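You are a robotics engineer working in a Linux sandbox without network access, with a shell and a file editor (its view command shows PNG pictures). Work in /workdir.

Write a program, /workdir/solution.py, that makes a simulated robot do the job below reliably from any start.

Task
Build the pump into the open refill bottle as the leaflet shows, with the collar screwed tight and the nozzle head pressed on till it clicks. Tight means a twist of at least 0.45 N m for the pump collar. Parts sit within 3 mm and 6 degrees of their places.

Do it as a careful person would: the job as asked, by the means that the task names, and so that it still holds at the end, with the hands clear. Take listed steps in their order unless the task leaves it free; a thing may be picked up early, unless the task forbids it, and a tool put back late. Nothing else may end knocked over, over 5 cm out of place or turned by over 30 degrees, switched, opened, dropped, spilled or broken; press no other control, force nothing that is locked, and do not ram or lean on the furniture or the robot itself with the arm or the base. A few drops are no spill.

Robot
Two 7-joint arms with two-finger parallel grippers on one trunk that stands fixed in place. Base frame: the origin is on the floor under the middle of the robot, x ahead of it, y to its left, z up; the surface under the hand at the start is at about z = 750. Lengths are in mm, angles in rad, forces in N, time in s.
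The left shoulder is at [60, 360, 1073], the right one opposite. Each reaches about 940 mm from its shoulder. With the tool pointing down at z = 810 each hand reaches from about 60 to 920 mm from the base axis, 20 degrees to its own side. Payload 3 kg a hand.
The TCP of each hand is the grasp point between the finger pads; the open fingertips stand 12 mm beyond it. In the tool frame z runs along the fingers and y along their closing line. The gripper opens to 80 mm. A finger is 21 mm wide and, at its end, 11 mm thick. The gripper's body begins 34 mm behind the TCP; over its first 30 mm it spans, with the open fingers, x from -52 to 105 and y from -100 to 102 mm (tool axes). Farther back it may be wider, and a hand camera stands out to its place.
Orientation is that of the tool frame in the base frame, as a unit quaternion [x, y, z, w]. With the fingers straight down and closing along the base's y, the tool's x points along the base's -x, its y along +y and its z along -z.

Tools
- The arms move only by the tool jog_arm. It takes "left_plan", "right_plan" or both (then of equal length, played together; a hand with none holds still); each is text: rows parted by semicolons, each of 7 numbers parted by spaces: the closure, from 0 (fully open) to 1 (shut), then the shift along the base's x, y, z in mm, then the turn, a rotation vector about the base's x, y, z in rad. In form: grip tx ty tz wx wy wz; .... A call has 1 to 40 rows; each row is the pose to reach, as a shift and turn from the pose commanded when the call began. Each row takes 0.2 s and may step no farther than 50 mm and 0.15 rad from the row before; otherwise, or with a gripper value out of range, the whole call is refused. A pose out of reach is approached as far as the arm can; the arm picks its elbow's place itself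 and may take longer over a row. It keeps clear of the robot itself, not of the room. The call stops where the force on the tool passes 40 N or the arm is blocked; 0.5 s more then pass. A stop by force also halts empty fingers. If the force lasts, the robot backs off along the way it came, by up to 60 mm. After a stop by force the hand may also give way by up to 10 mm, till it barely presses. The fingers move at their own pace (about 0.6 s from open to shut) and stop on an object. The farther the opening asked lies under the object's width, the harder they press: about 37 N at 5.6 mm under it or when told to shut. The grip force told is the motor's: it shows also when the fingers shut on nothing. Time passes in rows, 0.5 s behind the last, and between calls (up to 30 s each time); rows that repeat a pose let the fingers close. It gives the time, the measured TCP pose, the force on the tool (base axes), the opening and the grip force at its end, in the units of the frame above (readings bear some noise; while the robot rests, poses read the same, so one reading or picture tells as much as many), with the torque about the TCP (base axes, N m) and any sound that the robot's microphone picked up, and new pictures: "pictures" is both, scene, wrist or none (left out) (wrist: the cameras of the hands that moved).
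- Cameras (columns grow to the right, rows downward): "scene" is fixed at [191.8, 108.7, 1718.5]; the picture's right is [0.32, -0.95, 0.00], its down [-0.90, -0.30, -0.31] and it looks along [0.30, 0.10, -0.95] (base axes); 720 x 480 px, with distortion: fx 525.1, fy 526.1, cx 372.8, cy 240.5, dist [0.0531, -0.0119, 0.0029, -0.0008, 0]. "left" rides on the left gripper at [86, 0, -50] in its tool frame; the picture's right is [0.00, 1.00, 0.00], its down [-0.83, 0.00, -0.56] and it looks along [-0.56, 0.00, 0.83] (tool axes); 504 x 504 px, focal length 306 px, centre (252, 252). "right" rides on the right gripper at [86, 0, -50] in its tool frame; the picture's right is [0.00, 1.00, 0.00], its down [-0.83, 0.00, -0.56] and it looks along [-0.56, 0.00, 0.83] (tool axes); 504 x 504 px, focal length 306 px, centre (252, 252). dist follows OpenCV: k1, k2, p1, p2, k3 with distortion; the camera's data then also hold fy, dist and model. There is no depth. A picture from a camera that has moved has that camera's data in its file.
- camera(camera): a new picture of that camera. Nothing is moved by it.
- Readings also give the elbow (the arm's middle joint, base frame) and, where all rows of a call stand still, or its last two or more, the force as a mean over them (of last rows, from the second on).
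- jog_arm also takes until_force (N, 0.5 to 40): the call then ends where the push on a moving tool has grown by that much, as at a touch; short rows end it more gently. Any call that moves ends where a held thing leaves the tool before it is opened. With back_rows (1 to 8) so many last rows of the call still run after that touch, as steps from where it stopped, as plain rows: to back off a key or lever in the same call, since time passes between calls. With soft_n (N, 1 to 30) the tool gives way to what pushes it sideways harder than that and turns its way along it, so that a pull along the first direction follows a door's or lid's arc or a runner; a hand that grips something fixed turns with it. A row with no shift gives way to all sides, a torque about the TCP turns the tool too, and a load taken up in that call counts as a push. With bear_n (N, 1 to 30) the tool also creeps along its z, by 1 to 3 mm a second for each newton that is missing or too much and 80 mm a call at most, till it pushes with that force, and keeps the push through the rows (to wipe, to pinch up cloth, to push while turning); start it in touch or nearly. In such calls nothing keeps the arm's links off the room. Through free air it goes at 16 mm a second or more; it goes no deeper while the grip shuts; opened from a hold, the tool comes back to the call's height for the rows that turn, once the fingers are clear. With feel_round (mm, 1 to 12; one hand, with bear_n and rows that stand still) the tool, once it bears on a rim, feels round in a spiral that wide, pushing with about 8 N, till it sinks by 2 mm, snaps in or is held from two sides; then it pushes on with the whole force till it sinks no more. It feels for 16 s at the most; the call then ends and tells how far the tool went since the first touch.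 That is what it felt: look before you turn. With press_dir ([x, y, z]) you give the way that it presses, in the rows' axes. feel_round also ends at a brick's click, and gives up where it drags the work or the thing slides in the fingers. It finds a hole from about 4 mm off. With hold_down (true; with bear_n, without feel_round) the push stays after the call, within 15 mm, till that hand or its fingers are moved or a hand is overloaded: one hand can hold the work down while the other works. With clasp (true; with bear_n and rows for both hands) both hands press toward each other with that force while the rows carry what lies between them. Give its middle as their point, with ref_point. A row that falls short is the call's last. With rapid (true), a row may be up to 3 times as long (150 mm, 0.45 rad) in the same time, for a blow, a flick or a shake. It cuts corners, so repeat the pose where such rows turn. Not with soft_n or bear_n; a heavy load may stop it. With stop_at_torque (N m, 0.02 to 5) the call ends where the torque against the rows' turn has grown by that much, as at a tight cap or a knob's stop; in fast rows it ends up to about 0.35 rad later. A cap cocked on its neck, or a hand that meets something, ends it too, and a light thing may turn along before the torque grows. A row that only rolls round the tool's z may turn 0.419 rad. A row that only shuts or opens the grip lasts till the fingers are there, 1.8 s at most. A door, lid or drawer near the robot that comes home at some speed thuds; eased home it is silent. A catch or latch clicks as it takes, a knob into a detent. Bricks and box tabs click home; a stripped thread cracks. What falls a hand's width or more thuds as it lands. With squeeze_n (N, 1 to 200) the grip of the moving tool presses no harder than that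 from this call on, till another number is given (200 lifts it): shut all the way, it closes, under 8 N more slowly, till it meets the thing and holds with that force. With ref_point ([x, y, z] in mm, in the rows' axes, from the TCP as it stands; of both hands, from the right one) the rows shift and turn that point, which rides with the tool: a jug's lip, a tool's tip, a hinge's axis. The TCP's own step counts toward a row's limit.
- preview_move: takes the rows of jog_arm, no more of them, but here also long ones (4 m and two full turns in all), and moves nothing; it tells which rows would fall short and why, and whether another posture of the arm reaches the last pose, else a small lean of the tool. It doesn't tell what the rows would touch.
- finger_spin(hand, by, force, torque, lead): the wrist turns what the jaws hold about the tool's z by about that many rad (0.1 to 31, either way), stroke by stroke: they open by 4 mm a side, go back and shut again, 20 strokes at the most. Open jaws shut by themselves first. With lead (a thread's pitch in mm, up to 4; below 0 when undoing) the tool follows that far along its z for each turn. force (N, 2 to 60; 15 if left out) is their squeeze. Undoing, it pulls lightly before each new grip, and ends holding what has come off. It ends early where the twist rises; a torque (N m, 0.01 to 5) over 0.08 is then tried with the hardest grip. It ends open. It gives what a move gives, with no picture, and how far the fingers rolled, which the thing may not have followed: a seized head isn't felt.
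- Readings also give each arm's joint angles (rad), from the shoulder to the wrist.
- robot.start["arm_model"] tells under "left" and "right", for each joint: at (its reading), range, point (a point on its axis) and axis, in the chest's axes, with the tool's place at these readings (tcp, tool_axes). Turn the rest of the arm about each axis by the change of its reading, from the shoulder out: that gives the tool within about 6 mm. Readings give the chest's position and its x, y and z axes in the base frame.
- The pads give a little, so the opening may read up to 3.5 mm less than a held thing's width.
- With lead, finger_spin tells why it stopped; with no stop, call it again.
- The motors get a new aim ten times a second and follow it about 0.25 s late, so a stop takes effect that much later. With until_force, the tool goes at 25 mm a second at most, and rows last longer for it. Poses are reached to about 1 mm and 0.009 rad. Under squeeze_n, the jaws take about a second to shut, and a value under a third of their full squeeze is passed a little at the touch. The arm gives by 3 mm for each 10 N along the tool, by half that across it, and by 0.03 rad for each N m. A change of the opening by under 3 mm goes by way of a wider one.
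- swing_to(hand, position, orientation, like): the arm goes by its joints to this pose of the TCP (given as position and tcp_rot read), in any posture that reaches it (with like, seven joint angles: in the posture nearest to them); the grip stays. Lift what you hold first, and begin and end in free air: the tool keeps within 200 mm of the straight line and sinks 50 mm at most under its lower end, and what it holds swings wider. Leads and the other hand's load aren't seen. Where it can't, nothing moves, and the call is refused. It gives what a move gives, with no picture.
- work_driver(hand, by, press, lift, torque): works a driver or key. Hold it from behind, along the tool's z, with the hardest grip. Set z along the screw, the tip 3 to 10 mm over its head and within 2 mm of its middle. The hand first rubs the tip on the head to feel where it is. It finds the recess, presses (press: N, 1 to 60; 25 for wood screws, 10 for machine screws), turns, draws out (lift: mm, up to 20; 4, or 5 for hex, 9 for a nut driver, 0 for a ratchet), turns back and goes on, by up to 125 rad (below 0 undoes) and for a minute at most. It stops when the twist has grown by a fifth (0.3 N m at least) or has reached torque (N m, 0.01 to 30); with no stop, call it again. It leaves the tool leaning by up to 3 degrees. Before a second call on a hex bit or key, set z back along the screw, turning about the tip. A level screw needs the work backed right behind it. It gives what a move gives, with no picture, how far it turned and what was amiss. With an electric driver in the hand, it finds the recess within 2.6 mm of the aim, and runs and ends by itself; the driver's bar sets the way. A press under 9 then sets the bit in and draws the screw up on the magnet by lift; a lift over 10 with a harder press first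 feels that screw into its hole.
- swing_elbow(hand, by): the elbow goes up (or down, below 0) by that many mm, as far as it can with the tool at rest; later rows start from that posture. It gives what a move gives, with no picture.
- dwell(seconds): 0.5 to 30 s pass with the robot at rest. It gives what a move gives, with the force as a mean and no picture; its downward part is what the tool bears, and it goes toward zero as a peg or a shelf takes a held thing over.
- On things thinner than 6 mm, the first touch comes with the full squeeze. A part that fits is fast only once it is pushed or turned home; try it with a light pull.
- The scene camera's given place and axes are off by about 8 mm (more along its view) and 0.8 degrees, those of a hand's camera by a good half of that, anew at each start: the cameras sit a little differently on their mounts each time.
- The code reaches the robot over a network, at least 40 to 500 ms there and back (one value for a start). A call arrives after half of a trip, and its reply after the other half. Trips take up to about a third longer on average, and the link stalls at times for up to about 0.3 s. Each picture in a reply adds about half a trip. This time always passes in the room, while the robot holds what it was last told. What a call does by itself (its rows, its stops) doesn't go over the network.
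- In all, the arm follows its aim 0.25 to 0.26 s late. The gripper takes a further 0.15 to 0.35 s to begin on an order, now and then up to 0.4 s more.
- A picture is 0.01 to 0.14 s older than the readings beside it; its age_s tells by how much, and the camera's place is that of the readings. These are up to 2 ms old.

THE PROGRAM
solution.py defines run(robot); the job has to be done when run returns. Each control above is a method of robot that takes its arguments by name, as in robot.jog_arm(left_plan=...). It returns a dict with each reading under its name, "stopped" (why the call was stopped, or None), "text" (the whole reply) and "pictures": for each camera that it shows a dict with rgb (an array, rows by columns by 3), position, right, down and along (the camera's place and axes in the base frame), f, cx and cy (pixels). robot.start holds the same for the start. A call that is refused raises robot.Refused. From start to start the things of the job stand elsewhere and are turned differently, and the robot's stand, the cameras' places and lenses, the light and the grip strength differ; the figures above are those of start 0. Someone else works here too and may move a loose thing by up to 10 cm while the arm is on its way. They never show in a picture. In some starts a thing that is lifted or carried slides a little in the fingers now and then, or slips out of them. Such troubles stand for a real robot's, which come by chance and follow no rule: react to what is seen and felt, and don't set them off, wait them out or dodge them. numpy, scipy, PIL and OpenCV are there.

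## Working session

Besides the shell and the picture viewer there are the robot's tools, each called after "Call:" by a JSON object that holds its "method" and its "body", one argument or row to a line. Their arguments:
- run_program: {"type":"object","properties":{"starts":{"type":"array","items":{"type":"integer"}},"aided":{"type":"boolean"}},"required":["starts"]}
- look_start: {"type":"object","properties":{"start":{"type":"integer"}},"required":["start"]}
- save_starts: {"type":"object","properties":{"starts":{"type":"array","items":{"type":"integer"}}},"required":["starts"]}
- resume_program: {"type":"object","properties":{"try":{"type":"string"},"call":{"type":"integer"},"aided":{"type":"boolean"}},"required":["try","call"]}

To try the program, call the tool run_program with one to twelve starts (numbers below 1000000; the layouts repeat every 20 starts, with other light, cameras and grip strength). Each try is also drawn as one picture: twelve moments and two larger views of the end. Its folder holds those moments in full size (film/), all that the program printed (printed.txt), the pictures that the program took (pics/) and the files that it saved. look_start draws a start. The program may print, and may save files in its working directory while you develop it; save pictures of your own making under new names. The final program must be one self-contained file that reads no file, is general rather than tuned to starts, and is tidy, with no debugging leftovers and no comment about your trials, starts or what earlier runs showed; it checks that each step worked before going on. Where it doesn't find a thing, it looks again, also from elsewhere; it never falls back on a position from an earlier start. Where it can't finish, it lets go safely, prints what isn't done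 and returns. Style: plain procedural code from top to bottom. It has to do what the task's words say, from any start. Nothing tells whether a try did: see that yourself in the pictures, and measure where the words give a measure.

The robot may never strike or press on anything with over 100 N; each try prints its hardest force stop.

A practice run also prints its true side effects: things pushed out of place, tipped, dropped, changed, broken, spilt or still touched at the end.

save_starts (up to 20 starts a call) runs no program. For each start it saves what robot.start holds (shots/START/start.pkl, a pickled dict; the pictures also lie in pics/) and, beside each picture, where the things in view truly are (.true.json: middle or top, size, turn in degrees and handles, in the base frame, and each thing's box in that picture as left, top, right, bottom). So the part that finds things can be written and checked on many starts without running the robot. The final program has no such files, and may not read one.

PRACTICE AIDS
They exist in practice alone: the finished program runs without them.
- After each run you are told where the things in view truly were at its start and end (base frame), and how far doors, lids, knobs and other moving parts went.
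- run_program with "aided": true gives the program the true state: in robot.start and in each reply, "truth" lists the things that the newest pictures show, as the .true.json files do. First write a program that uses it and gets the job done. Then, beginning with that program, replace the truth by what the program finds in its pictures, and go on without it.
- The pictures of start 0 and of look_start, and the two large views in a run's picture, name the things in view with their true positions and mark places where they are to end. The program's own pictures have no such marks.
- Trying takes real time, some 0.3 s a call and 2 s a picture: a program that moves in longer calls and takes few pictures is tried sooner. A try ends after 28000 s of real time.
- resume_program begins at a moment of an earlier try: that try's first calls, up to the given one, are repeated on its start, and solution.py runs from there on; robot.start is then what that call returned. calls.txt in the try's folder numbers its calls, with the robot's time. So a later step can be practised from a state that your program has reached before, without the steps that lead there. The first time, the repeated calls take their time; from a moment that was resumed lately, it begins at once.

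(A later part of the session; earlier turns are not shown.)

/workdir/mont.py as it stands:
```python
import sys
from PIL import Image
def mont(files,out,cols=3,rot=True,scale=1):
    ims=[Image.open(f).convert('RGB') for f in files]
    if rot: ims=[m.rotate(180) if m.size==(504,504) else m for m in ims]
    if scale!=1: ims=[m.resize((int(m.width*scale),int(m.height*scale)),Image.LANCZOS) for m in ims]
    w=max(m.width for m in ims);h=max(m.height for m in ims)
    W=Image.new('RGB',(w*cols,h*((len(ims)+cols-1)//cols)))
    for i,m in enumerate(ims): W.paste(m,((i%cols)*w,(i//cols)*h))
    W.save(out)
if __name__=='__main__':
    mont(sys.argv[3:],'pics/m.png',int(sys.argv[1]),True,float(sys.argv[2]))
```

View /workdir/pics/m.png

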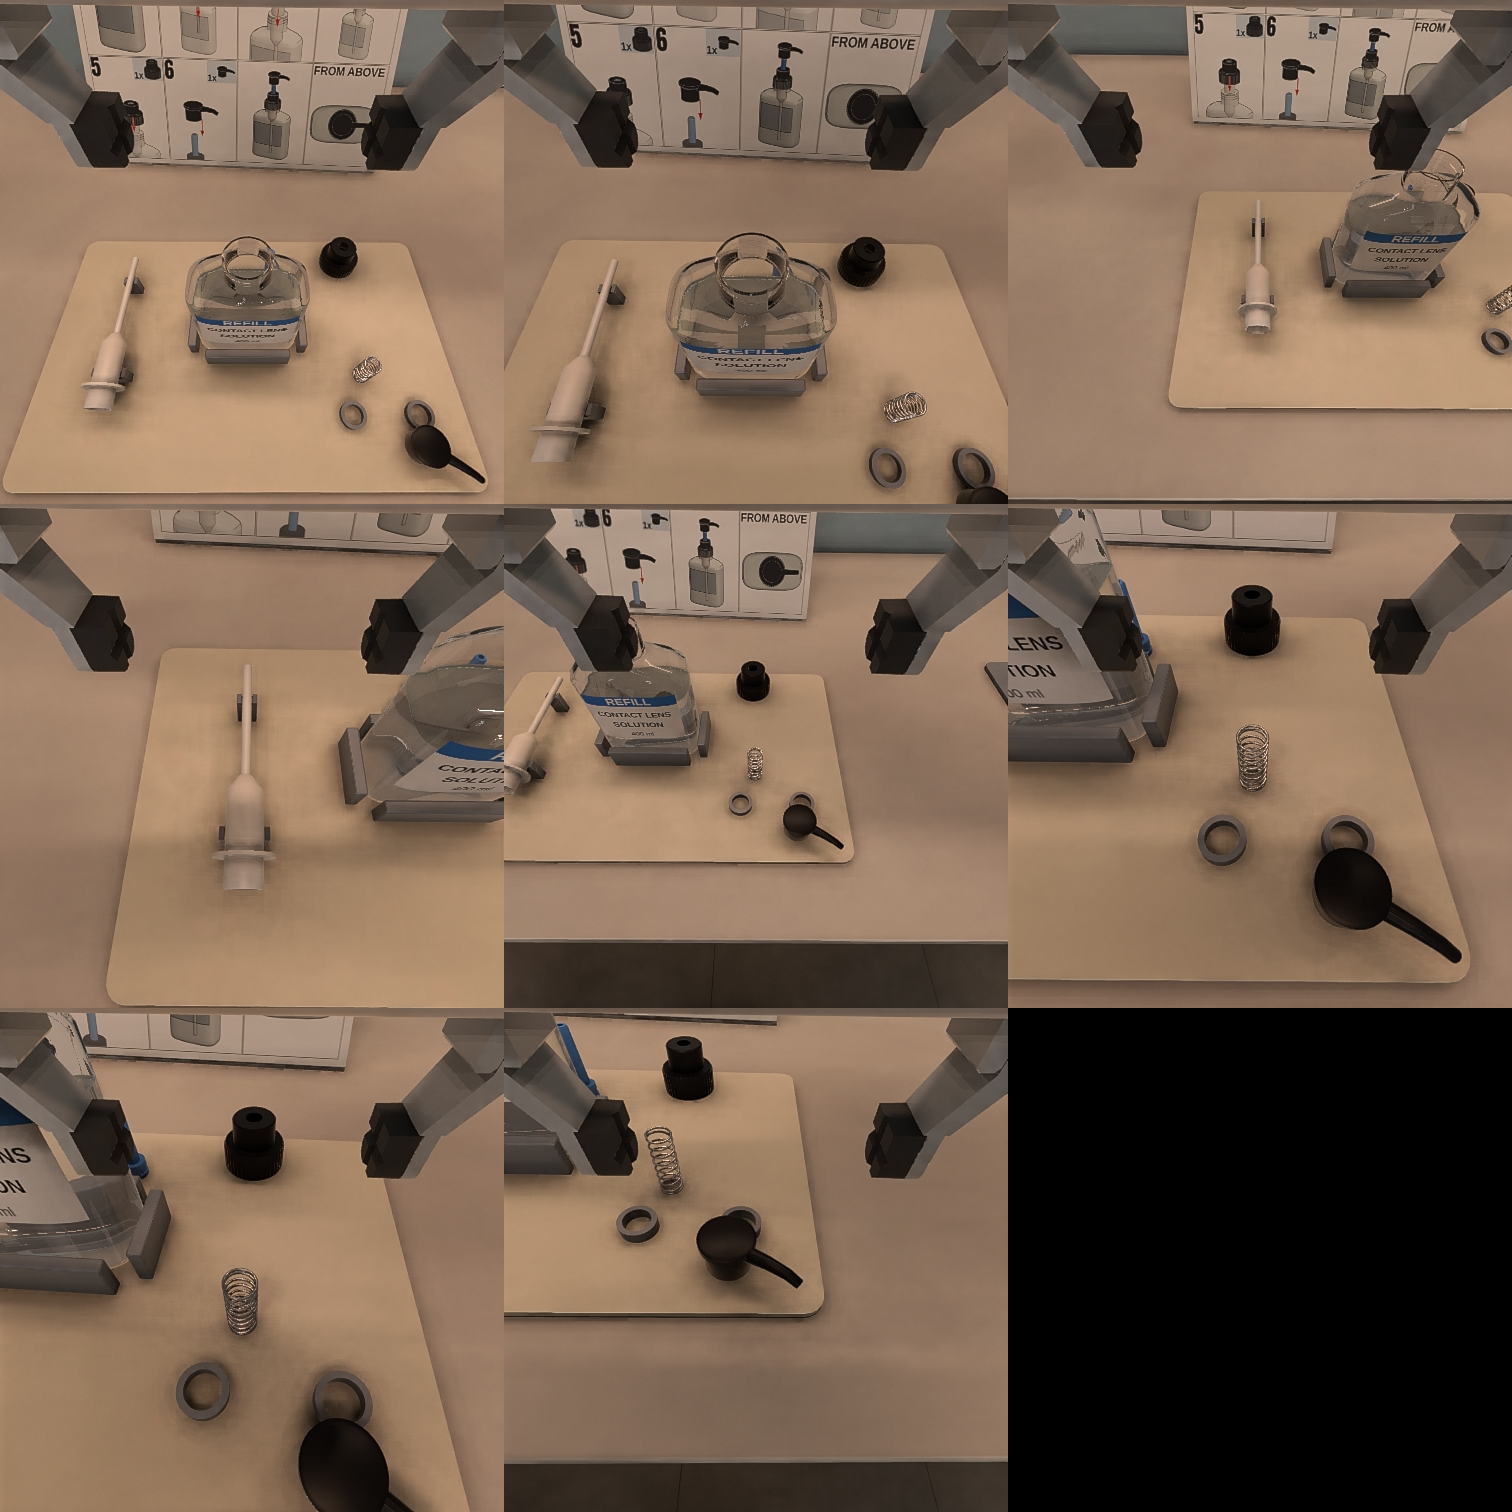

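```bash
cd /workdir; cat > dev.py <<'E'
import numpy as np, pickle, os
from scipy.spatial.transform import Rotation as Rot
DOWN=Rot.from_quat([0,1,0,0])
def ori(yaw=0,pitch=0,roll=0):
    return Rot.from_euler('z',yaw,degrees=True)*Rot.from_euler('y',-pitch,degrees=True)*DOWN*Rot.from_euler('z',roll,degrees=True)
class D:
    def __init__(s,robot):
        s.robot=robot; s.r=robot.start; s.log=[]; s.g={h:(0 if s.r[h+'_grip_width']>75 else 1) for h in ('left','right')}; s.keep(s.r,'start')
    def keep(s,r,tag=''):
        s.r=r; s.log.append((tag,dict(r)))
        if r.get('truth'): s.T={t['name']:t for t in r['truth']}
        return r
    def save(s): pickle.dump(s.log,open('log.pkl','wb'))
    def pose(s,h): return np.array(s.r[h+'_position']),Rot.from_quat(s.r[h+'_tcp_rot'])
    def rep(s,h,tag=''):
        r=s.r
        extra=[l for l in r['text'].split('\n') if not l.startswith(('left','right','chest','time_s','pictures','truth'))]
        print(len(s.log)-1,tag,r[h+'_position'],'F',r[h+'_contact_force'],'M',r[h+'_moment'],'w',r[h+'_grip_width'],r[h+'_grasp_force'],extra or '')
    def goto(s,h,p,R=None,g=None,pic='none',step=40,hold=1,tag='',**kw):
        p0,R0=s.pose(h)
        if R is None: R=R0
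        if g is not None: s.g[h]=g
        d=np.array(p)-p0; w=(R*R0.inv()).as_rotvec()
        n=int(min(40-hold,max(1,np.ceil(np.linalg.norm(d)/step),np.ceil(np.linalg.norm(w)/0.13))))
        rows=[' '.join('%.4f'%v for v in [s.g[h],*(d*k/n),*(w*k/n)]) for k in list(range(1,n+1))+[n]*hold]
        s.keep(s.robot.jog_arm(**{h+'_plan':';'.join(rows)},pictures=pic,**kw),tag); s.rep(h,f'{tag} {np.round(p,1)}')
        return s.r
    def rel(s,h,d=(0,0,0),w=(0,0,0),g=None,n=1,hold=1,pic='none',tag='',**kw):
        if g is not None: s.g[h]=g
        d=np.array(d,float);w=np.array(w,float)
        rows=[' '.join('%.4f'%v for v in [s.g[h],*(d*k/n),*(w*k/n)]) for k in list(range(1,n+1))+[n]*hold]
        s.keep(s.robot.jog_arm(**{h+'_plan':';'.join(rows)},pictures=pic,**kw),tag); s.rep(h,f'{tag} rel {d}')
        return s.r
    def look(s,h,target,dist,R,tag='',pic='wrist'):
        p=np.array(target)-R.apply([-0.5612,0,0.8277])*dist-R.apply([86,0,-50])
        return s.goto(h,p,R,pic=pic,hold=2,tag=tag)
    def cam(s,c,tag=''):
        r=s.robot.camera(camera=c); s.log.append((tag,dict(r)))
        if r.get('truth'): s.T={t['name']:t for t in r['truth']}
        return r
    def truth(s):
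        for k,t in s.T.items():
            if any(w in k for w in ('pump','nozzle','refill')) and 'leaflet' not in k: print('     ',k,t['centre'],t['yaw'],t['tilt'],t['foot_top_z'],{a:b for a,b in t.items() if a not in('name','centre','size','yaw','tilt','foot_top_z','box')} or '')
E
cat > solution.py <<'E'
import sys; sys.path.insert(0,'/workdir')
from dev import *
def run(robot):
    d=D(robot)
    try:
        B=np.array([483,29,756.])
        d.goto('left',[400,420,1100],DOWN)
        for yaw,pitch,dist,off in [(0,0,430,0),(0,-20,400,0),(0,20,450,80),(45,0,400,0),(90,0,400,0),(90,-20,380,0),(45,-25,380,0),(0,-30,380,0),(-40,-10,400,0),(-40,10,420,40)]:
            d.look('right',B+[off,0,0],dist,ori(yaw,pitch),tag='cal')
        d.goto('right',[400,-200,1050],DOWN)
        for g in (0.3,0.6,0.85,1,0):
            d.rel('right',g=g,hold=3,pic='wrist',tag='fing')
        d.goto('right',[400,-400,1100],DOWN)
        for yaw,pitch,dist,off in [(0,0,430,0),(0,-20,400,0),(0,20,450,80),(-45,0,400,0),(-90,0,400,0),(-90,-20,380,0),(-45,-25,380,0),(0,-30,380,0),(40,-10,400,0),(40,10,420,40)]:
            d.look('left',B+[off,0,0],dist,ori(yaw,pitch),tag='cal')
        r=d.cam('scene'); print(r.keys(), r['text'])
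        print(robot.preview_move(left_plan='0 0 0 -50 0 0 0;0 600 0 -50 0 0 0'))
    finally: d.save()
E
```

```text
(no output)
```

Call:
{"method": "run_program", "body": {
  "starts": [10],
  "aided": true
}}

```text
start 10: the program ran to its end; ended at 72 s after 30 calls; force stops 0; side effects: none; picture: runs/004_start10/film.png
truly, at the start (base frame, mm): pump barrel middle [490.0, 154.0, 782.0], turned -90.0 degrees; pump spring middle [375.0, -73.0, 776.0], turned -115.0 degrees; pump piston middle [601.0, -231.0, 776.0], turned 2.0 degrees; pump collar middle [463.0, -125.0, 774.0], turned 150.0 degrees; nozzle head middle [628.0, -111.0, 761.0], turned 131.0 degrees; refill bottle middle [493.0, 29.0, 826.0], turned -90.0 degrees; pump board middle [483.0, 29.0, 766.0], turned -90.0 degrees; bottle brush middle [478.0, -495.0, 812.0], turned -90.0 degrees; washed cap middle [411.0, -435.0, 767.0], turned -90.0 degrees; short peg middle [518.0, -450.0, 780.0], turned -90.0 degrees; long peg middle [593.0, -435.0, 795.0], turned -90.0 degrees; washed cap middle [411.0, -495.0, 767.0], turned -90.0 degrees; pump leaflet middle [837.0, -57.0, 883.0], turned -93.0 degrees; long peg middle [593.0, -495.0, 795.0], turned -90.0 degrees; peg board middle [503.0, -495.0, 764.0], turned -90.0 degrees; short peg middle [518.0, -540.0, 780.0], turned -90.0 degrees
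truly, at the end (base frame, mm): pump barrel middle [490.0, 154.0, 782.0], turned -90.0 degrees; pump spring middle [375.0, -73.0, 776.0], turned -115.0 degrees; pump piston middle [601.0, -231.0, 776.0], turned 2.0 degrees; pump collar middle [463.0, -125.0, 774.0], turned 150.0 degrees; nozzle head middle [628.0, -111.0, 761.0], turned 131.0 degrees; refill bottle middle [493.0, 29.0, 826.0], turned -90.0 degrees; bottle brush middle [478.0, -495.0, 812.0], turned -90.0 degrees; pump board middle [483.0, 29.0, 766.0], turned -90.0 degrees; washed cap middle [411.0, -435.0, 767.0], turned -90.0 degrees; washed cap middle [411.0, -495.0, 767.0], turned -90.0 degrees; short peg middle [518.0, -450.0, 780.0], turned -90.0 degrees; washed cap middle [411.0, -555.0, 767.0], turned -90.0 degrees; long peg middle [593.0, -435.0, 795.0], turned -90.0 degrees; short peg middle [518.0, -540.0, 780.0], turned -90.0 degrees; peg board middle [503.0, -495.0, 764.0], turned -90.0 degrees; long peg middle [593.0, -495.0, 795.0], turned -90.0 degrees
truly, parts that move: brown mailer right inner wall turns from 90 (shut) to 0 (open) degrees: -0 at the start, -0 to -0 on the way, -0 at the end; brown mailer right wall top turns from 90 (shut) to 0 (open) degrees: -0 at the start, -0 to -0 on the way, -0 at the end
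d 0.0 rad; no clear posture reaches the last pose from here)', 'left hand would fall short': 'row 2 (row 2: the arm is stretched; short by 245.0 mm and 0.0 rad; no clear posture reaches the last pose from here)', 'truth': [{'name': 'pump barrel', 'centre': [490.0, 154.0, 782.0], 'size': [35.0, 35.0, 150.0], 'yaw': -90.0, 'tilt': 90, 'foot_top_z': [764.0, 800.0]}, {'name': 'pump spring', 'centre': [375.0, -73.0, 776.0], 'size': [15.0, 14.0, 40.0], 'yaw': -115.0, 'tilt': 0, 'foot_top_z': [756.0, 796.0]}, {'name': 'pump piston', 'centre': [601.0, -231.0, 776.0], 'size': [17.0, 17.0, 52.0], 'yaw': 2.0, 'tilt': 0, 'foot_top_z': [750.0, 802.0]}, {'name': 'pump collar', 'centre': [463.0, -125.0, 774.0], 'size': [42.0, 42.0, 36.0], 'yaw': 150.0, 'tilt': 0, 'foot_top_z': [756.0, 791.0]}, {'name': 'nozzle head', 'centre': [628.0, -111.0, 761.0], 'size': [58.0, 30.0, 22.0], 'yaw': 131.0, 'tilt': 0, 'foot_top_z': [750.0, 772.0]}, {'name': 'refill bottle', 'centre': [493.0, 29.0, 826.0], 'size': [96.0, 52.0, 140.0], 'yaw': -90.0, 'tilt': 0, 'foot_top_z': [756.0, 896.0]}, {'name': 'bottle brush', 'centre': [478.0, -495.0, 812.0], 'size': [19.0, 19.0, 112.0], 'yaw': -90.0, 'tilt': 0, 'foot_top_z': [756.0, 868.0]}, {'name': 'pump board', 'centre': [483.0, 29.0, 766.0], 'size': [400.0, 250.0, 31.0], 'yaw': -90.0, 'tilt': 0, 'foot_top_z': [750.0, 781.0]}, {'name': 'washed cap', 'centre': [411.0, -435.0, 767.0], 'size': [29.0, 29.0, 22.0], 'yaw': -90.0, 'tilt': 0, 'foot_top_z': [756.0, 778.0]}, {'name': 'washed cap', 'centre': [411.0, -495.0, 767.0], 'size': [29.0, 29.0, 22.0], 'yaw': -90.0, 'tilt': 0, 'foot_top_z': [756.0, 778.0]}, {'name': 'short peg', 'centre': [518.0, -450.0, 780.0], 'size': [38.0, 38.0, 45.0], 'yaw': -90.0, 'tilt': 0, 'foot_top_z': [758.0, 803.0]}, {'name': 'washed cap',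 'centre': [411.0, -555.0, 767.0], 'size': [29.0, 29.0, 22.0], 'yaw': -90.0, 'tilt': 0, 'foot_top_z': [756.0, 778.0]}, {'name': 'long peg', 'centre': [593.0, -435.0, 795.0], 'size': [28.0, 28.0, 75.0], 'yaw': -90.0, 'tilt': 0, 'foot_top_z': [758.0, 833.0]}, {'name': 'short peg', 'centre': [518.0, -540.0, 780.0], 'size': [38.0, 38.0, 45.0], 'yaw': -90.0, 'tilt': 0, 'foot_top_z': [758.0, 803.0]}, {'name': 'peg board', 'centre': [503.0, -495.0, 764.0], 'size': [184.0, 270.0, 28.0], 'yaw': -90.0, 'tilt': 0, 'foot_top_z': [750.0, 778.0]}, {'name': 'long peg', 'centre': [593.0, -495.0, 795.0], 'size': [28.0, 28.0, 75.0], 'yaw': -90.0, 'tilt': 0, 'foot_top_z': [758.0, 833.0]}], 'pictures': {}}
```

```bash
cd /workdir; cut -c1-260 runs/004_start10/printed.txt | head -34; python3 - <<'E'
import pickle,numpy as np
from scipy.spatial.transform import Rotation as Rot
np.set_printoptions(precision=4,suppress=True,linewidth=200)
L=pickle.load(open('runs/004_start10/log.pkl','rb'))
for i,(t,r) in enumerate(L):
    for h in ('left','right'):
        if h in r['pictures']:
            p=r['pictures'][h]; R=Rot.from_quat(r[h+'_tcp_rot'])
            Rc=np.c_[p['right'],p['down'],p['along']]
            print(i,h,R.inv().apply(p['position']-np.array(r[h+'_position'])).round(2),R.inv().apply(p['along']),R.inv().apply(p['right']),p['f'],p['age_s'])
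E
python3 mont.py 4 0.75 $(ls runs/004_start10/pics/*right.png | head -16)
```

```text
1  [ 400  420 1100] [400.1, 419.0, 1099.3] F [0.2, 0.1, 0.2] M [0.0, 0.0, -0.01] w 80.1 0.1 
2 cal [ 327.7   29.  1061.9] [326.9, 28.8, 1061.7] F [-0.3, 0.2, -0.2] M [0.01, 0.0, -0.03] w 80.0 0.1 
3 cal [ 449.    29.  1067.5] [451.0, 29.9, 1067.2] F [0.9, 0.1, 0.5] M [0.02, 0.0, 0.05] w 80.0 0.0 
4 cal [ 296.2   29.  1002.1] [295.8, 27.8, 1003.1] F [-0.2, 0.4, 0.4] M [0.02, -0.01, 0.01] w 80.0 0.0 
5 cal [ 385.1  -68.9 1037.1] [384.7, -68.6, 1036.9] F [-1.0, -0.4, 0.4] M [-0.02, -0.03, 0.02] w 80.0 0.0 
6 cal [ 483.  -109.5 1037.1] [482.7, -110.0, 1037.1] F [-1.0, -0.3, 0.3] M [-0.03, 0.03, 0.01] w 80.0 0.0 
7 cal [ 4.8300e+02 -1.0000e-01  1.0481e+03] [482.2, 0.1, 1048.6] F [0.3, -0.1, -0.4] M [0.01, -0.01, 0.0] w 80.0 0.2 
8 cal [ 480.5   26.5 1049.5] [480.7, 27.2, 1048.3] F [-0.3, -0.2, 0.6] M [-0.01, -0.01, 0.0] w 80.0 0.0 
9 cal [ 505.1   29.  1048.7] [505.6, 29.0, 1048.9] F [-0.4, 0.3, 0.5] M [0.0, -0.01, 0.0] w 80.0 0.1 
10 cal [ 415.9   85.3 1056.9] [415.7, 85.9, 1056.3] F [-0.7, -0.5, 0.2] M [0.04, -0.02, 0.0] w 80.0 0.2 
11 cal [ 370.5  157.  1023.1] [371.2, 155.5, 1022.8] F [0.5, -0.5, 0.1] M [0.01, 0.02, 0.0] w 80.0 0.0 
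12  [ 400 -200 1050] [398.0, -199.8, 1049.5] F [-0.6, 0.3, 0.4] M [0.0, -0.04, -0.01] w 80.0 0.0 
13 fing rel [0. 0. 0.] [398.2, -199.5, 1049.4] F [0.1, 0.3, 0.6] M [0.03, 0.0, 0.01] w 56.0 0.1 
14 fing rel [0. 0. 0.] [398.2, -199.5, 1049.4] F [0.0, 0.9, -0.6] M [-0.01, 0.0, 0.01] w 31.9 0.0 
15 fing rel [0. 0. 0.] [398.2, -199.5, 1049.4] F [0.6, 0.4, -0.7] M [-0.02, 0.02, 0.06] w 12.1 0.1 
16 fing rel [0. 0. 0.] [398.2, -199.5, 1049.4] F [-0.2, 0.3, -0.3] M [0.04, 0.02, 0.0] w 0.0 29.3 
17 fing rel [0. 0. 0.] [398.2, -199.5, 1049.4] F [0.0, 0.8, 1.1] M [0.01, -0.01, 0.02] w 79.3 0.1 
18  [ 400 -400 1100] [401.6, -399.6, 1097.9] F [-0.2, 0.1, 0.1] M [0.0, 0.01, -0.01] w 79.3 0.1 
19 cal [ 327.7   29.  1061.9] [326.9, 29.7, 1061.9] F [-0.5, -0.1, 0.7] M [-0.01, 0.01, 0.03] w 80.1 0.1 
20 cal [ 449.    29.  1067.5] [448.6, 29.6, 1068.3] F [-0.3, -0.3, -0.2] M [0.02, 0.01, -0.01] w 80.1 0.1 
21 cal [ 296.2   29.  1002.1] [295.9, 29.8, 1002.1] F [0.0, -0.4, 0.2] M [0.04, -0.05, 0.02] w 80.1 0.1 
22 cal [ 385.1  126.9 1037.1] [385.5, 125.4, 1037.9] F [0.7, -0.5, 0.2] M [-0.01, -0.02, -0.02] w 80.1 0.0 
23 cal [ 483.   167.5 1037.1] [483.9, 167.7, 1036.3] F [0.2, -0.2, 0.0] M [-0.02, 0.02, -0.05] w 80.1 0.0 
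24 cal [ 483.    58.1 1048.1] [480.5, 58.0, 1047.8] F [-0.2, 0.0, 0.0] M [0.01, -0.01, 0.02] w 80.1 0.0 
25 cal [ 480.5   31.5 1049.5] [482.7, 31.6, 1049.2] F [-0.7, -0.1, -0.5] M [0.05, -0.01, 0.01] w 80.1 0.0 
26 cal [ 505.1   29.  1048.7] [505.0, 29.9, 1049.1] F [0.1, 0.0, -0.7] M [-0.02, -0.01, 0.0] w 80.1 0.1 
27 cal [ 415.9  -27.3 1056.9] [416.2, -27.1, 1057.0] F [-0.2, 0.3, -0.3] M [0.03, -0.01, 0.01] w 80.1 0.0 
28 cal [ 370.5  -99.  1023.1] [371.1, -99.2, 1024.0] F [0.0, 0.6, -0.3] M [-0.02, -0.02, -0.02] w 80.1 0.1 
dict_keys(['stopped', 'text', 'taken', 'truth', 'pictures']) taken
{'stopped': None, 'text': 'left hand would fall short: row 2 (row 2: the arm is stretched; short by 245.0 mm and 0.0 rad; no clear posture reaches the last pose from here)', 'left hand would fall short': 'row 2 (row 2: the arm is stretched; short by 245.0 mm a
0 left [ 86.1   0.3 -50.5] [-0.5609  0.0001  0.8278] [0.0002 1.     0.0001] 305.5 0.099
0 right [ 86.3   0.5 -50.1] [-0.5613 -0.0001  0.8276] [0.     1.     0.0002] 305.5 0.093
2 right [ 86.2   0.4 -50.1] [-0.5611 -0.0002  0.8278] [0.     1.     0.0002] 305.5 0.101
3 right [ 86.2    0.88 -50.02] [-0.5617 -0.0006  0.8274] [-0.0011  1.     -0.0001] 305.5 0.118
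4 right [ 86.48   0.92 -50.06] [-0.5609 -0.0025  0.8279] [-0.0013  1.      0.0021] 305.5 0.094
5 right [ 85.37   0.53 -50.04] [-0.5608  0.0003  0.828 ] [ 0.0004  1.     -0.    ] 305.5 0.106
6 right [ 85.26   0.04 -50.44] [-0.5614  0.0017  0.8276] [ 0.0008  1.     -0.0015] 305.5 0.118
7 right [ 85.48   0.1  -50.1 ] [-0.5635  0.0012  0.8261] [ 0.0007  1.     -0.001 ] 305.5 0.118
8 right [ 85.72   0.77 -50.41] [-0.5608  0.0006  0.8279] [ 0.0003  1.     -0.0006] 305.5 0.117
9 right [ 86.11   0.72 -50.15] [-0.5611  0.0014  0.8277] [-0.      1.     -0.0017] 305.5 0.113
10 right [ 86.41   0.64 -49.82] [-0.5617 -0.0002  0.8273] [0.0002 1.     0.0004] 305.5 0.091
11 right [ 86.78   0.48 -50.04] [-0.562  -0.0018  0.8271] [-0.0016  1.      0.0012] 305.5 0.108
13 right [ 86.4    0.77 -49.8 ] [-0.5613 -0.0002  0.8277] [-0.0004  1.     -0.0001] 305.5 0.095
14 right [ 86.4    0.77 -49.8 ] [-0.5613 -0.0002  0.8277] [-0.0004  1.     -0.0001] 305.5 0.089
15 right [ 86.4    0.77 -49.8 ] [-0.5613 -0.0002  0.8277] [-0.0004  1.     -0.0001] 305.5 0.103
16 right [ 86.4    0.77 -49.8 ] [-0.5613 -0.0002  0.8277] [-0.0004  1.     -0.0001] 305.5 0.104
17 right [ 86.4    0.77 -49.8 ] [-0.5613 -0.0002  0.8277] [-0.0004  1.     -0.0001] 305.5 0.095
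19 left [ 85.8   0.3 -50.9] [-0.5609  0.0002  0.8279] [-0.0002  1.     -0.0004] 305.5 0.102
20 left [ 86.26   0.35 -50.61] [-0.5621 -0.0001  0.827 ] [0.0004 1.     0.0003] 305.5 0.103
21 left [ 86.05   0.53 -50.65] [-0.5601 -0.0014  0.8283] [-0.0008  1.      0.0011] 305.5 0.098
22 left [ 86.17   0.01 -50.66] [-0.561  -0.0012  0.8278] [-0.0008  1.      0.0009] 305.5 0.114
23 left [ 86.63   0.27 -50.82] [-0.5621 -0.0013  0.8271] [-0.0013  1.      0.0007] 305.5 0.089
24 left [ 86.65   0.2  -50.4 ] [-0.5633 -0.0014  0.8262] [-0.001  1.     0.001] 305.5 0.106
25 left [ 86.45   0.69 -50.63] [-0.5618 -0.0015  0.8273] [-0.0004  1.      0.0014] 305.5 0.119
26 left [ 86.15   0.12 -50.7 ] [-0.5611  0.0002  0.8277] [0.0003 1.     0.    ] 305.5 0.121
27 left [ 85.99   0.12 -50.77] [-0.5614  0.0016  0.8275] [ 0.0015  1.     -0.0009] 305.5 0.092
28 left [ 85.74   0.33 -50.59] [-0.5611 -0.001   0.8277] [-0.0015  0.9999  0.0003] 305.5 0.103
```

View /workdir/pics/m.png

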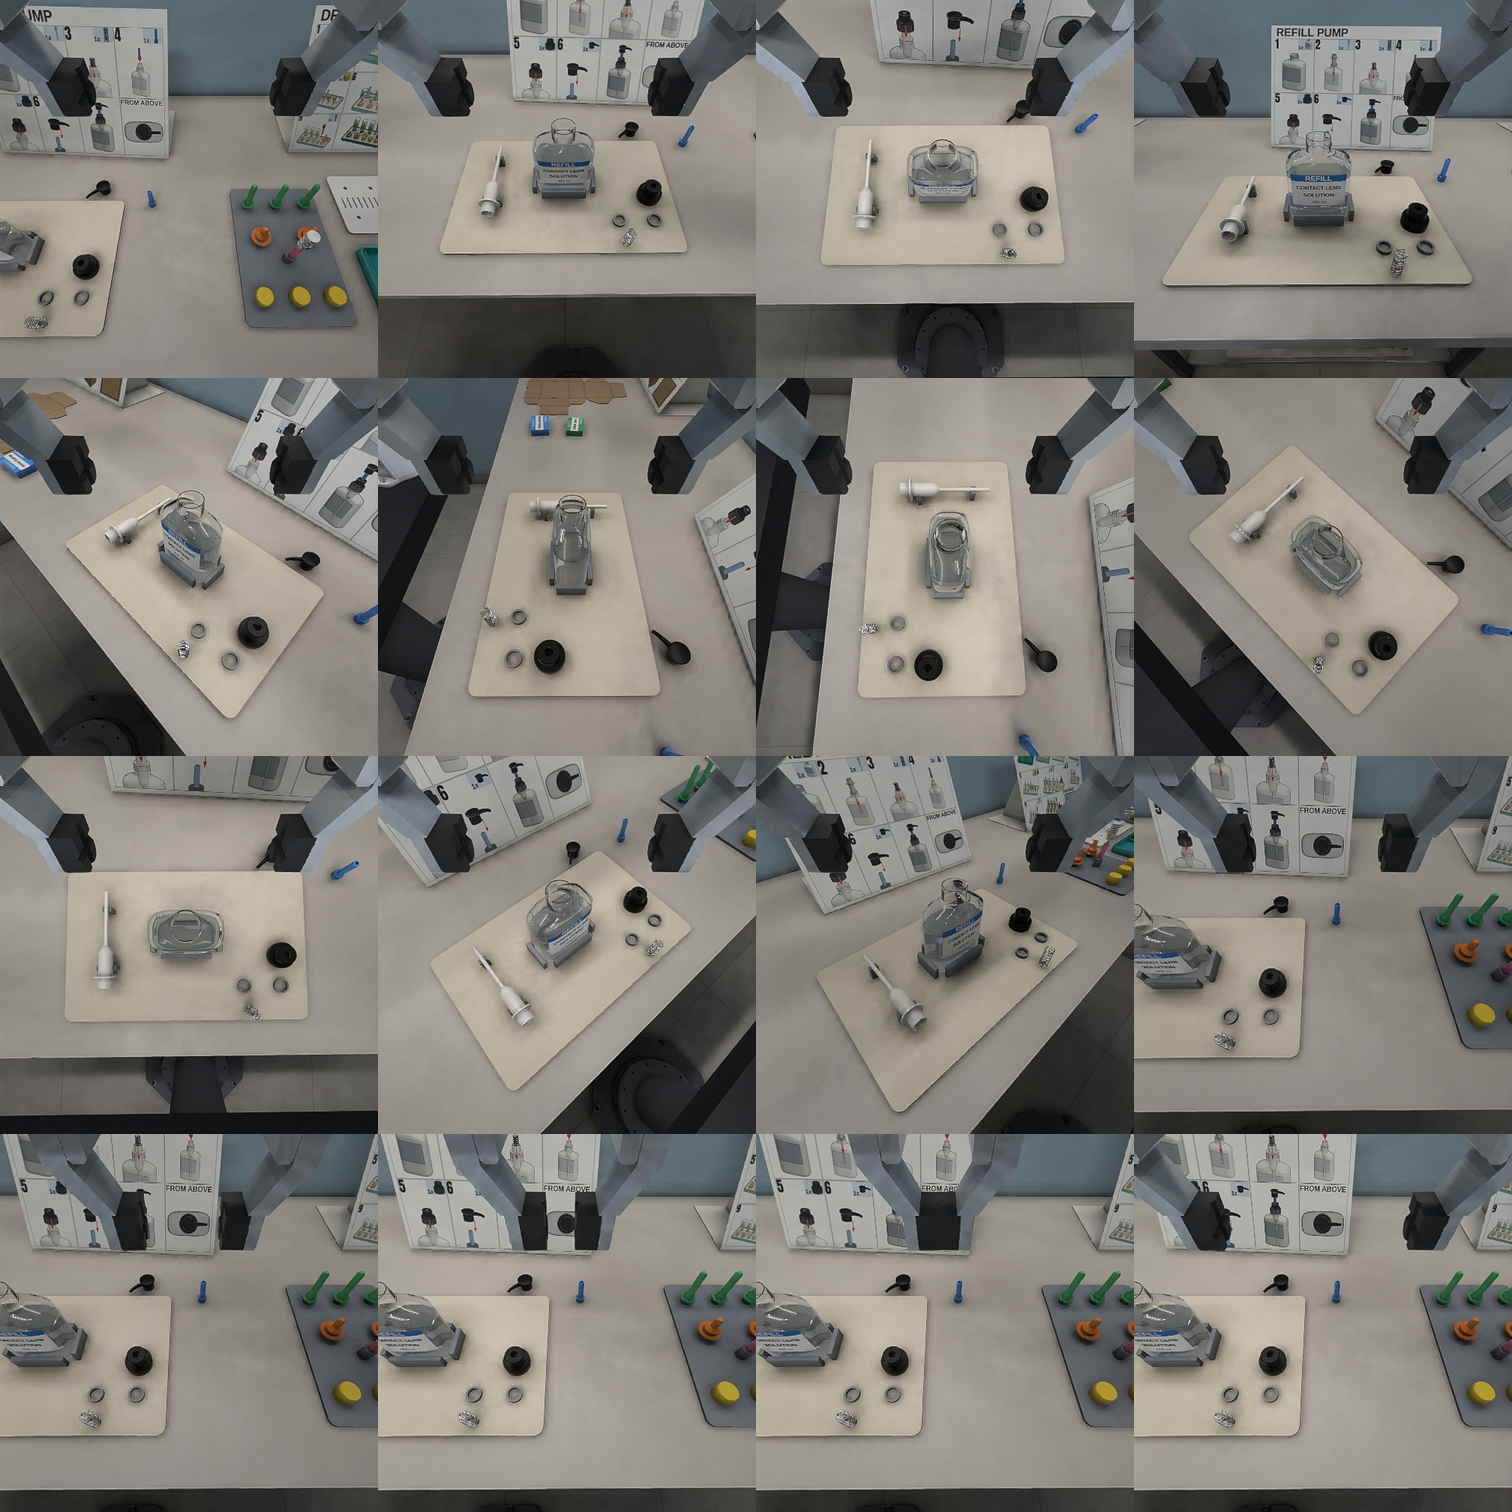

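```bash
cd /workdir; python3 - <<'E'
import pickle,numpy as np
from PIL import Image
L=pickle.load(open('runs/004_start10/log.pkl','rb'))
def im(i,h='right'): return Image.fromarray(L[i][1]['pictures'][h]['rgb'][::-1,::-1])
W=Image.new('RGB',(1500,1000))
for k,(i,box) in enumerate([(2,(340,270,440,370)),(9,(70,170,170,270)),(5,(260,370,360,470)),(13,(110,60,210,160)),(15,(200,60,300,160)),(6,(320,130,420,230))]):
    W.paste(im(i).crop(box).resize((500,500),Image.BICUBIC),((k%3)*500,(k//3)*500))
W.save('pics/m.png')
E
```

```text
(no output)
```

View /workdir/pics/m.png

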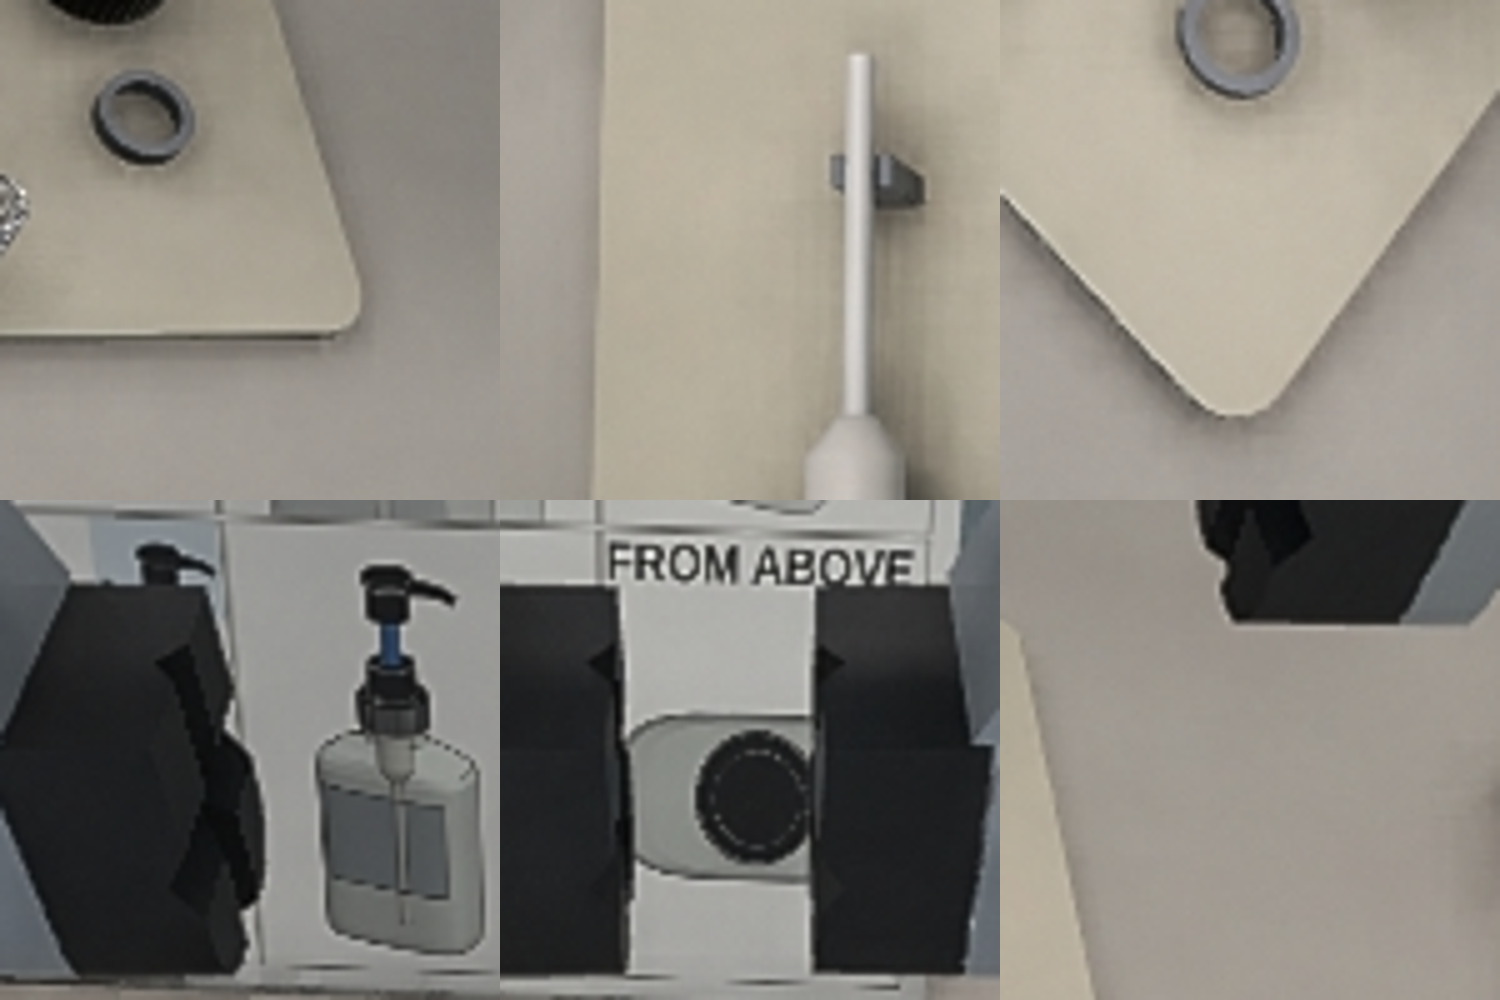

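```bash
cd /workdir; cat > cal0.py <<'E'
import pickle,sys,numpy as np,cv2
from scipy.spatial.transform import Rotation as Rot
from scipy.optimize import least_squares
from scipy.ndimage import map_coordinates
np.set_printoptions(precision=3,suppress=True,linewidth=200)
RC0=np.array([[0,1,0],[-0.8277,0,-0.5612],[-0.5612,0,0.8277]]).T
def campose(r,h,mode):
    p=r['pictures'][h]
    if mode=='cam':
        u,_,vt=np.linalg.svd(np.c_[p['right'],p['down'],p['along']]); return np.array(p['position']),u@vt
    R=Rot.from_quat(r[h+'_tcp_rot']); return np.array(r[h+'_position'])+R.apply([86,0,-50]),R.as_matrix()@RC0
def proj(P,C,R,x,f):
    q=((P-C)@R-x[:3])@Rot.from_rotvec(x[3:6]).as_matrix()
    u=q[:,:2]/q[:,2:]; u=u*(1+x[7]*(u**2).sum(1))[:,None]
    return u*f*(1+x[6])+251.5+x[8:10]
def outline():
    P=[];N=[]
    for s in (-1,1):
        for t in np.arange(-180,181,12): P.append([s*125,t]);N.append([s,0])
        for t in np.arange(-108,109,12): P.append([t,s*200]);N.append([0,s])
    return np.array(P,float),np.array(N,float)
def world(P,b):
    c,s=np.cos(b[2]),np.sin(b[2]); return np.c_[b[0]+c*P[:,0]-s*P[:,1],b[1]+s*P[:,0]+c*P[:,1],np.full(len(P),756.+b[3])]
def calib(views,b0,free,verbose=True):
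    P,N=outline(); x=np.zeros(10); b=np.array([*b0,0,0.])
    for rng in (12,6,3,2.5):
        obs=[]
        for img,C,R,f in views:
            u=proj(world(P,b),C,R,x,f); T=np.c_[-N[:,1],N[:,0]]
            t=proj(world(P+T,b),C,R,x,f)-u; t/=np.linalg.norm(t,axis=1)[:,None]
            n=np.c_[-t[:,1],t[:,0]]; n*=np.sign(((proj(world(P+N,b),C,R,x,f)-u)*n).sum(1))[:,None]
            s=np.arange(-rng-3,rng+3.01,.25); a=np.arange(-3,3.1)
            q=u[:,None,None]+s[None,:,None,None]*n[:,None,None]+a[None,None,:,None]*t[:,None,None]
            pr=np.stack([map_coordinates(img[...,c].astype(float),[q[...,1],q[...,0]],order=1).mean(2) for c in range(3)],-1)
            ok=(u>15).all(1)&(u<489).all(1)&~((u[:,1]>325)&(abs(u[:,0]-252)>100))
            side=((C-world(P,b))[:,:2]*N).sum(1)>-10
            out=pr[:,-6:].mean(1); k=(out[:,0]+out[:,1])/2/np.maximum(out[:,2],1)
            y=(pr[...,0]+pr[...,1])/2-k[:,None]*pr[...,2]
            g=np.zeros_like(y); g[:,4:-4]=y[:,:-8]-y[:,8:]
            g[:,:12]=0;g[:,-12:]=0
            i=g.argmax(1); ar=np.arange(len(u))
            w=np.maximum(g-0.5*g[ar,i][:,None],0)*(abs(np.arange(len(s))-i[:,None])<9)
            off=(w*s).sum(1)/np.maximum(w.sum(1),1e-6)
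            ok&=g[ar,i]>4
            if rng<4: ok&=~side
            obs.append((P[ok],u[ok]+off[ok,None]*n[ok],n[ok],C,R,f))
        def unpack(z):
            a=np.zeros(15); a[free]=z; return a[:10],a[10:14]+[*b0,0,0],a[14]
        def res(z,split=False):
            x,b,bias=unpack(z)
            r=[((proj(world(p,b),C,R,x,f)-m)*n).sum(1)+bias for p,m,n,C,R,f in obs]
            return r if split else np.concatenate(r)
        z0=np.r_[x,b-[*b0,0,0],0][free]
        S=least_squares(res,z0,loss='cauchy',f_scale=0.3 if rng<4 else 1,x_scale='jac'); x,b,bias=unpack(S.x)
    r=res(S.x,True)
    if verbose: print('x',x[:3],np.degrees(x[3:6]),x[6:],'b',b,'bias %.2f'%bias,'mad %.3f'%np.median(abs(np.concatenate(r))),np.array([np.median(abs(a)) for a in r]))
    return x,b
if __name__=='__main__':
    L=pickle.load(open(sys.argv[1],'rb'))
    for h in ('right','left'):
      for mode in ('cam','tcp'):
        V=[(r['pictures'][h]['rgb'],*campose(r,h,mode),r['pictures'][h]['f']) for t,r in L if t=='cal' and h in r['pictures']]
        print(h,mode)
        for free in ([0,1,2,3,4,5,10,11,12,14],[0,1,2,3,4,5,6,7,10,11,12,13,14],list(range(15))):
            calib(V,(483,29),free)
E
python3 cal0.py runs/004_start10/log.pkl
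```

```text
right cam
x [-3.26   1.077 -0.912] [ 0.395 -0.253  0.376] [0. 0. 0. 0.] b [483.495  30.05   -0.002   0.   ] bias -0.84 mad 0.192 [0.17  0.186 0.149 0.169 0.224 0.169 0.194 0.262 0.255 0.192]
x [-3.87   0.615 -3.918] [ 0.331 -0.182  0.363] [0.007 0.003 0.    0.   ] b [483.551  29.993  -0.001  -0.42 ] bias -0.71 mad 0.194 [0.165 0.197 0.166 0.191 0.169 0.181 0.191 0.25  0.281 0.151]
x [-3.48   0.741 -4.54 ] [ 0.222 -0.101  0.388] [0.009 0.003 0.796 0.735] b [483.558  30.087  -0.002  -0.678] bias -0.62 mad 0.200 [0.16  0.224 0.159 0.203 0.177 0.194 0.187 0.246 0.281 0.179]
right tcp
x [-3.94   1.015 -1.449] [ 0.3   -0.151 -0.037] [0. 0. 0. 0.] b [484.233  29.297   0.007   0.   ] bias -0.59 mad 0.260 [0.231 0.195 0.234 0.3   0.295 0.273 0.23  0.334 0.287 0.268]
x [-4.636  0.809 -6.415] [ 0.211 -0.074 -0.002] [0.01  0.005 0.    0.   ] b [484.396  29.3     0.006   0.893] bias -0.71 mad 0.234 [0.217 0.177 0.189 0.249 0.231 0.252 0.15  0.345 0.298 0.229]
x [-3.746  1.486 -7.285] [-0.124 -0.044 -0.007] [0.013 0.009 0.73  2.842] b [484.232  29.428   0.006  -0.544] bias -0.56 mad 0.212 [0.212 0.227 0.185 0.23  0.23  0.2   0.165 0.287 0.308 0.131]
left cam
x [ 5.879  2.238 13.726] [ 0.696 -0.085 -0.195] [0. 0. 0. 0.] b [483.726  29.438  -0.002   0.   ] bias -1.34 mad 0.152 [0.099 0.251 0.186 0.08  0.08  0.251 0.192 0.224 0.143 0.22 ]
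x [6.139 2.363 9.386] [ 0.666 -0.102 -0.209] [0.009 0.009 0.    0.   ] b [483.896  29.46   -0.001   0.18 ] bias -1.22 mad 0.152 [0.081 0.159 0.152 0.08  0.121 0.253 0.243 0.18  0.141 0.153]
x [ 6.185  2.318 10.082] [ 0.593 -0.092 -0.187] [0.009 0.005 0.114 0.442] b [483.892  29.47   -0.002   0.303] bias -1.37 mad 0.142 [0.082 0.13  0.155 0.088 0.122 0.22  0.202 0.165 0.129 0.146]
left tcp
x [ 4.662  1.247 11.216] [ 0.442  0.086 -0.344] [0. 0. 0. 0.] b [484.146  29.309   0.002   0.   ] bias -0.73 mad 0.235 [0.152 0.202 0.283 0.086 0.117 0.369 0.225 0.337 0.154 0.573]
x [4.609 1.898 9.143] [ 0.491  0.095 -0.399] [0.002 0.012 0.    0.   ] b [484.267  29.272   0.002   0.468] bias -0.73 mad 0.216 [0.179 0.171 0.242 0.068 0.168 0.298 0.197 0.273 0.093 0.492]
x [4.919 1.693 9.278] [ 0.511  0.068 -0.391] [ 0.002  0.011  0.092 -0.318] b [484.265  29.269   0.002   0.812] bias -0.83 mad 0.209 [0.182 0.187 0.218 0.068 0.166 0.273 0.202 0.268 0.105 0.439]
```

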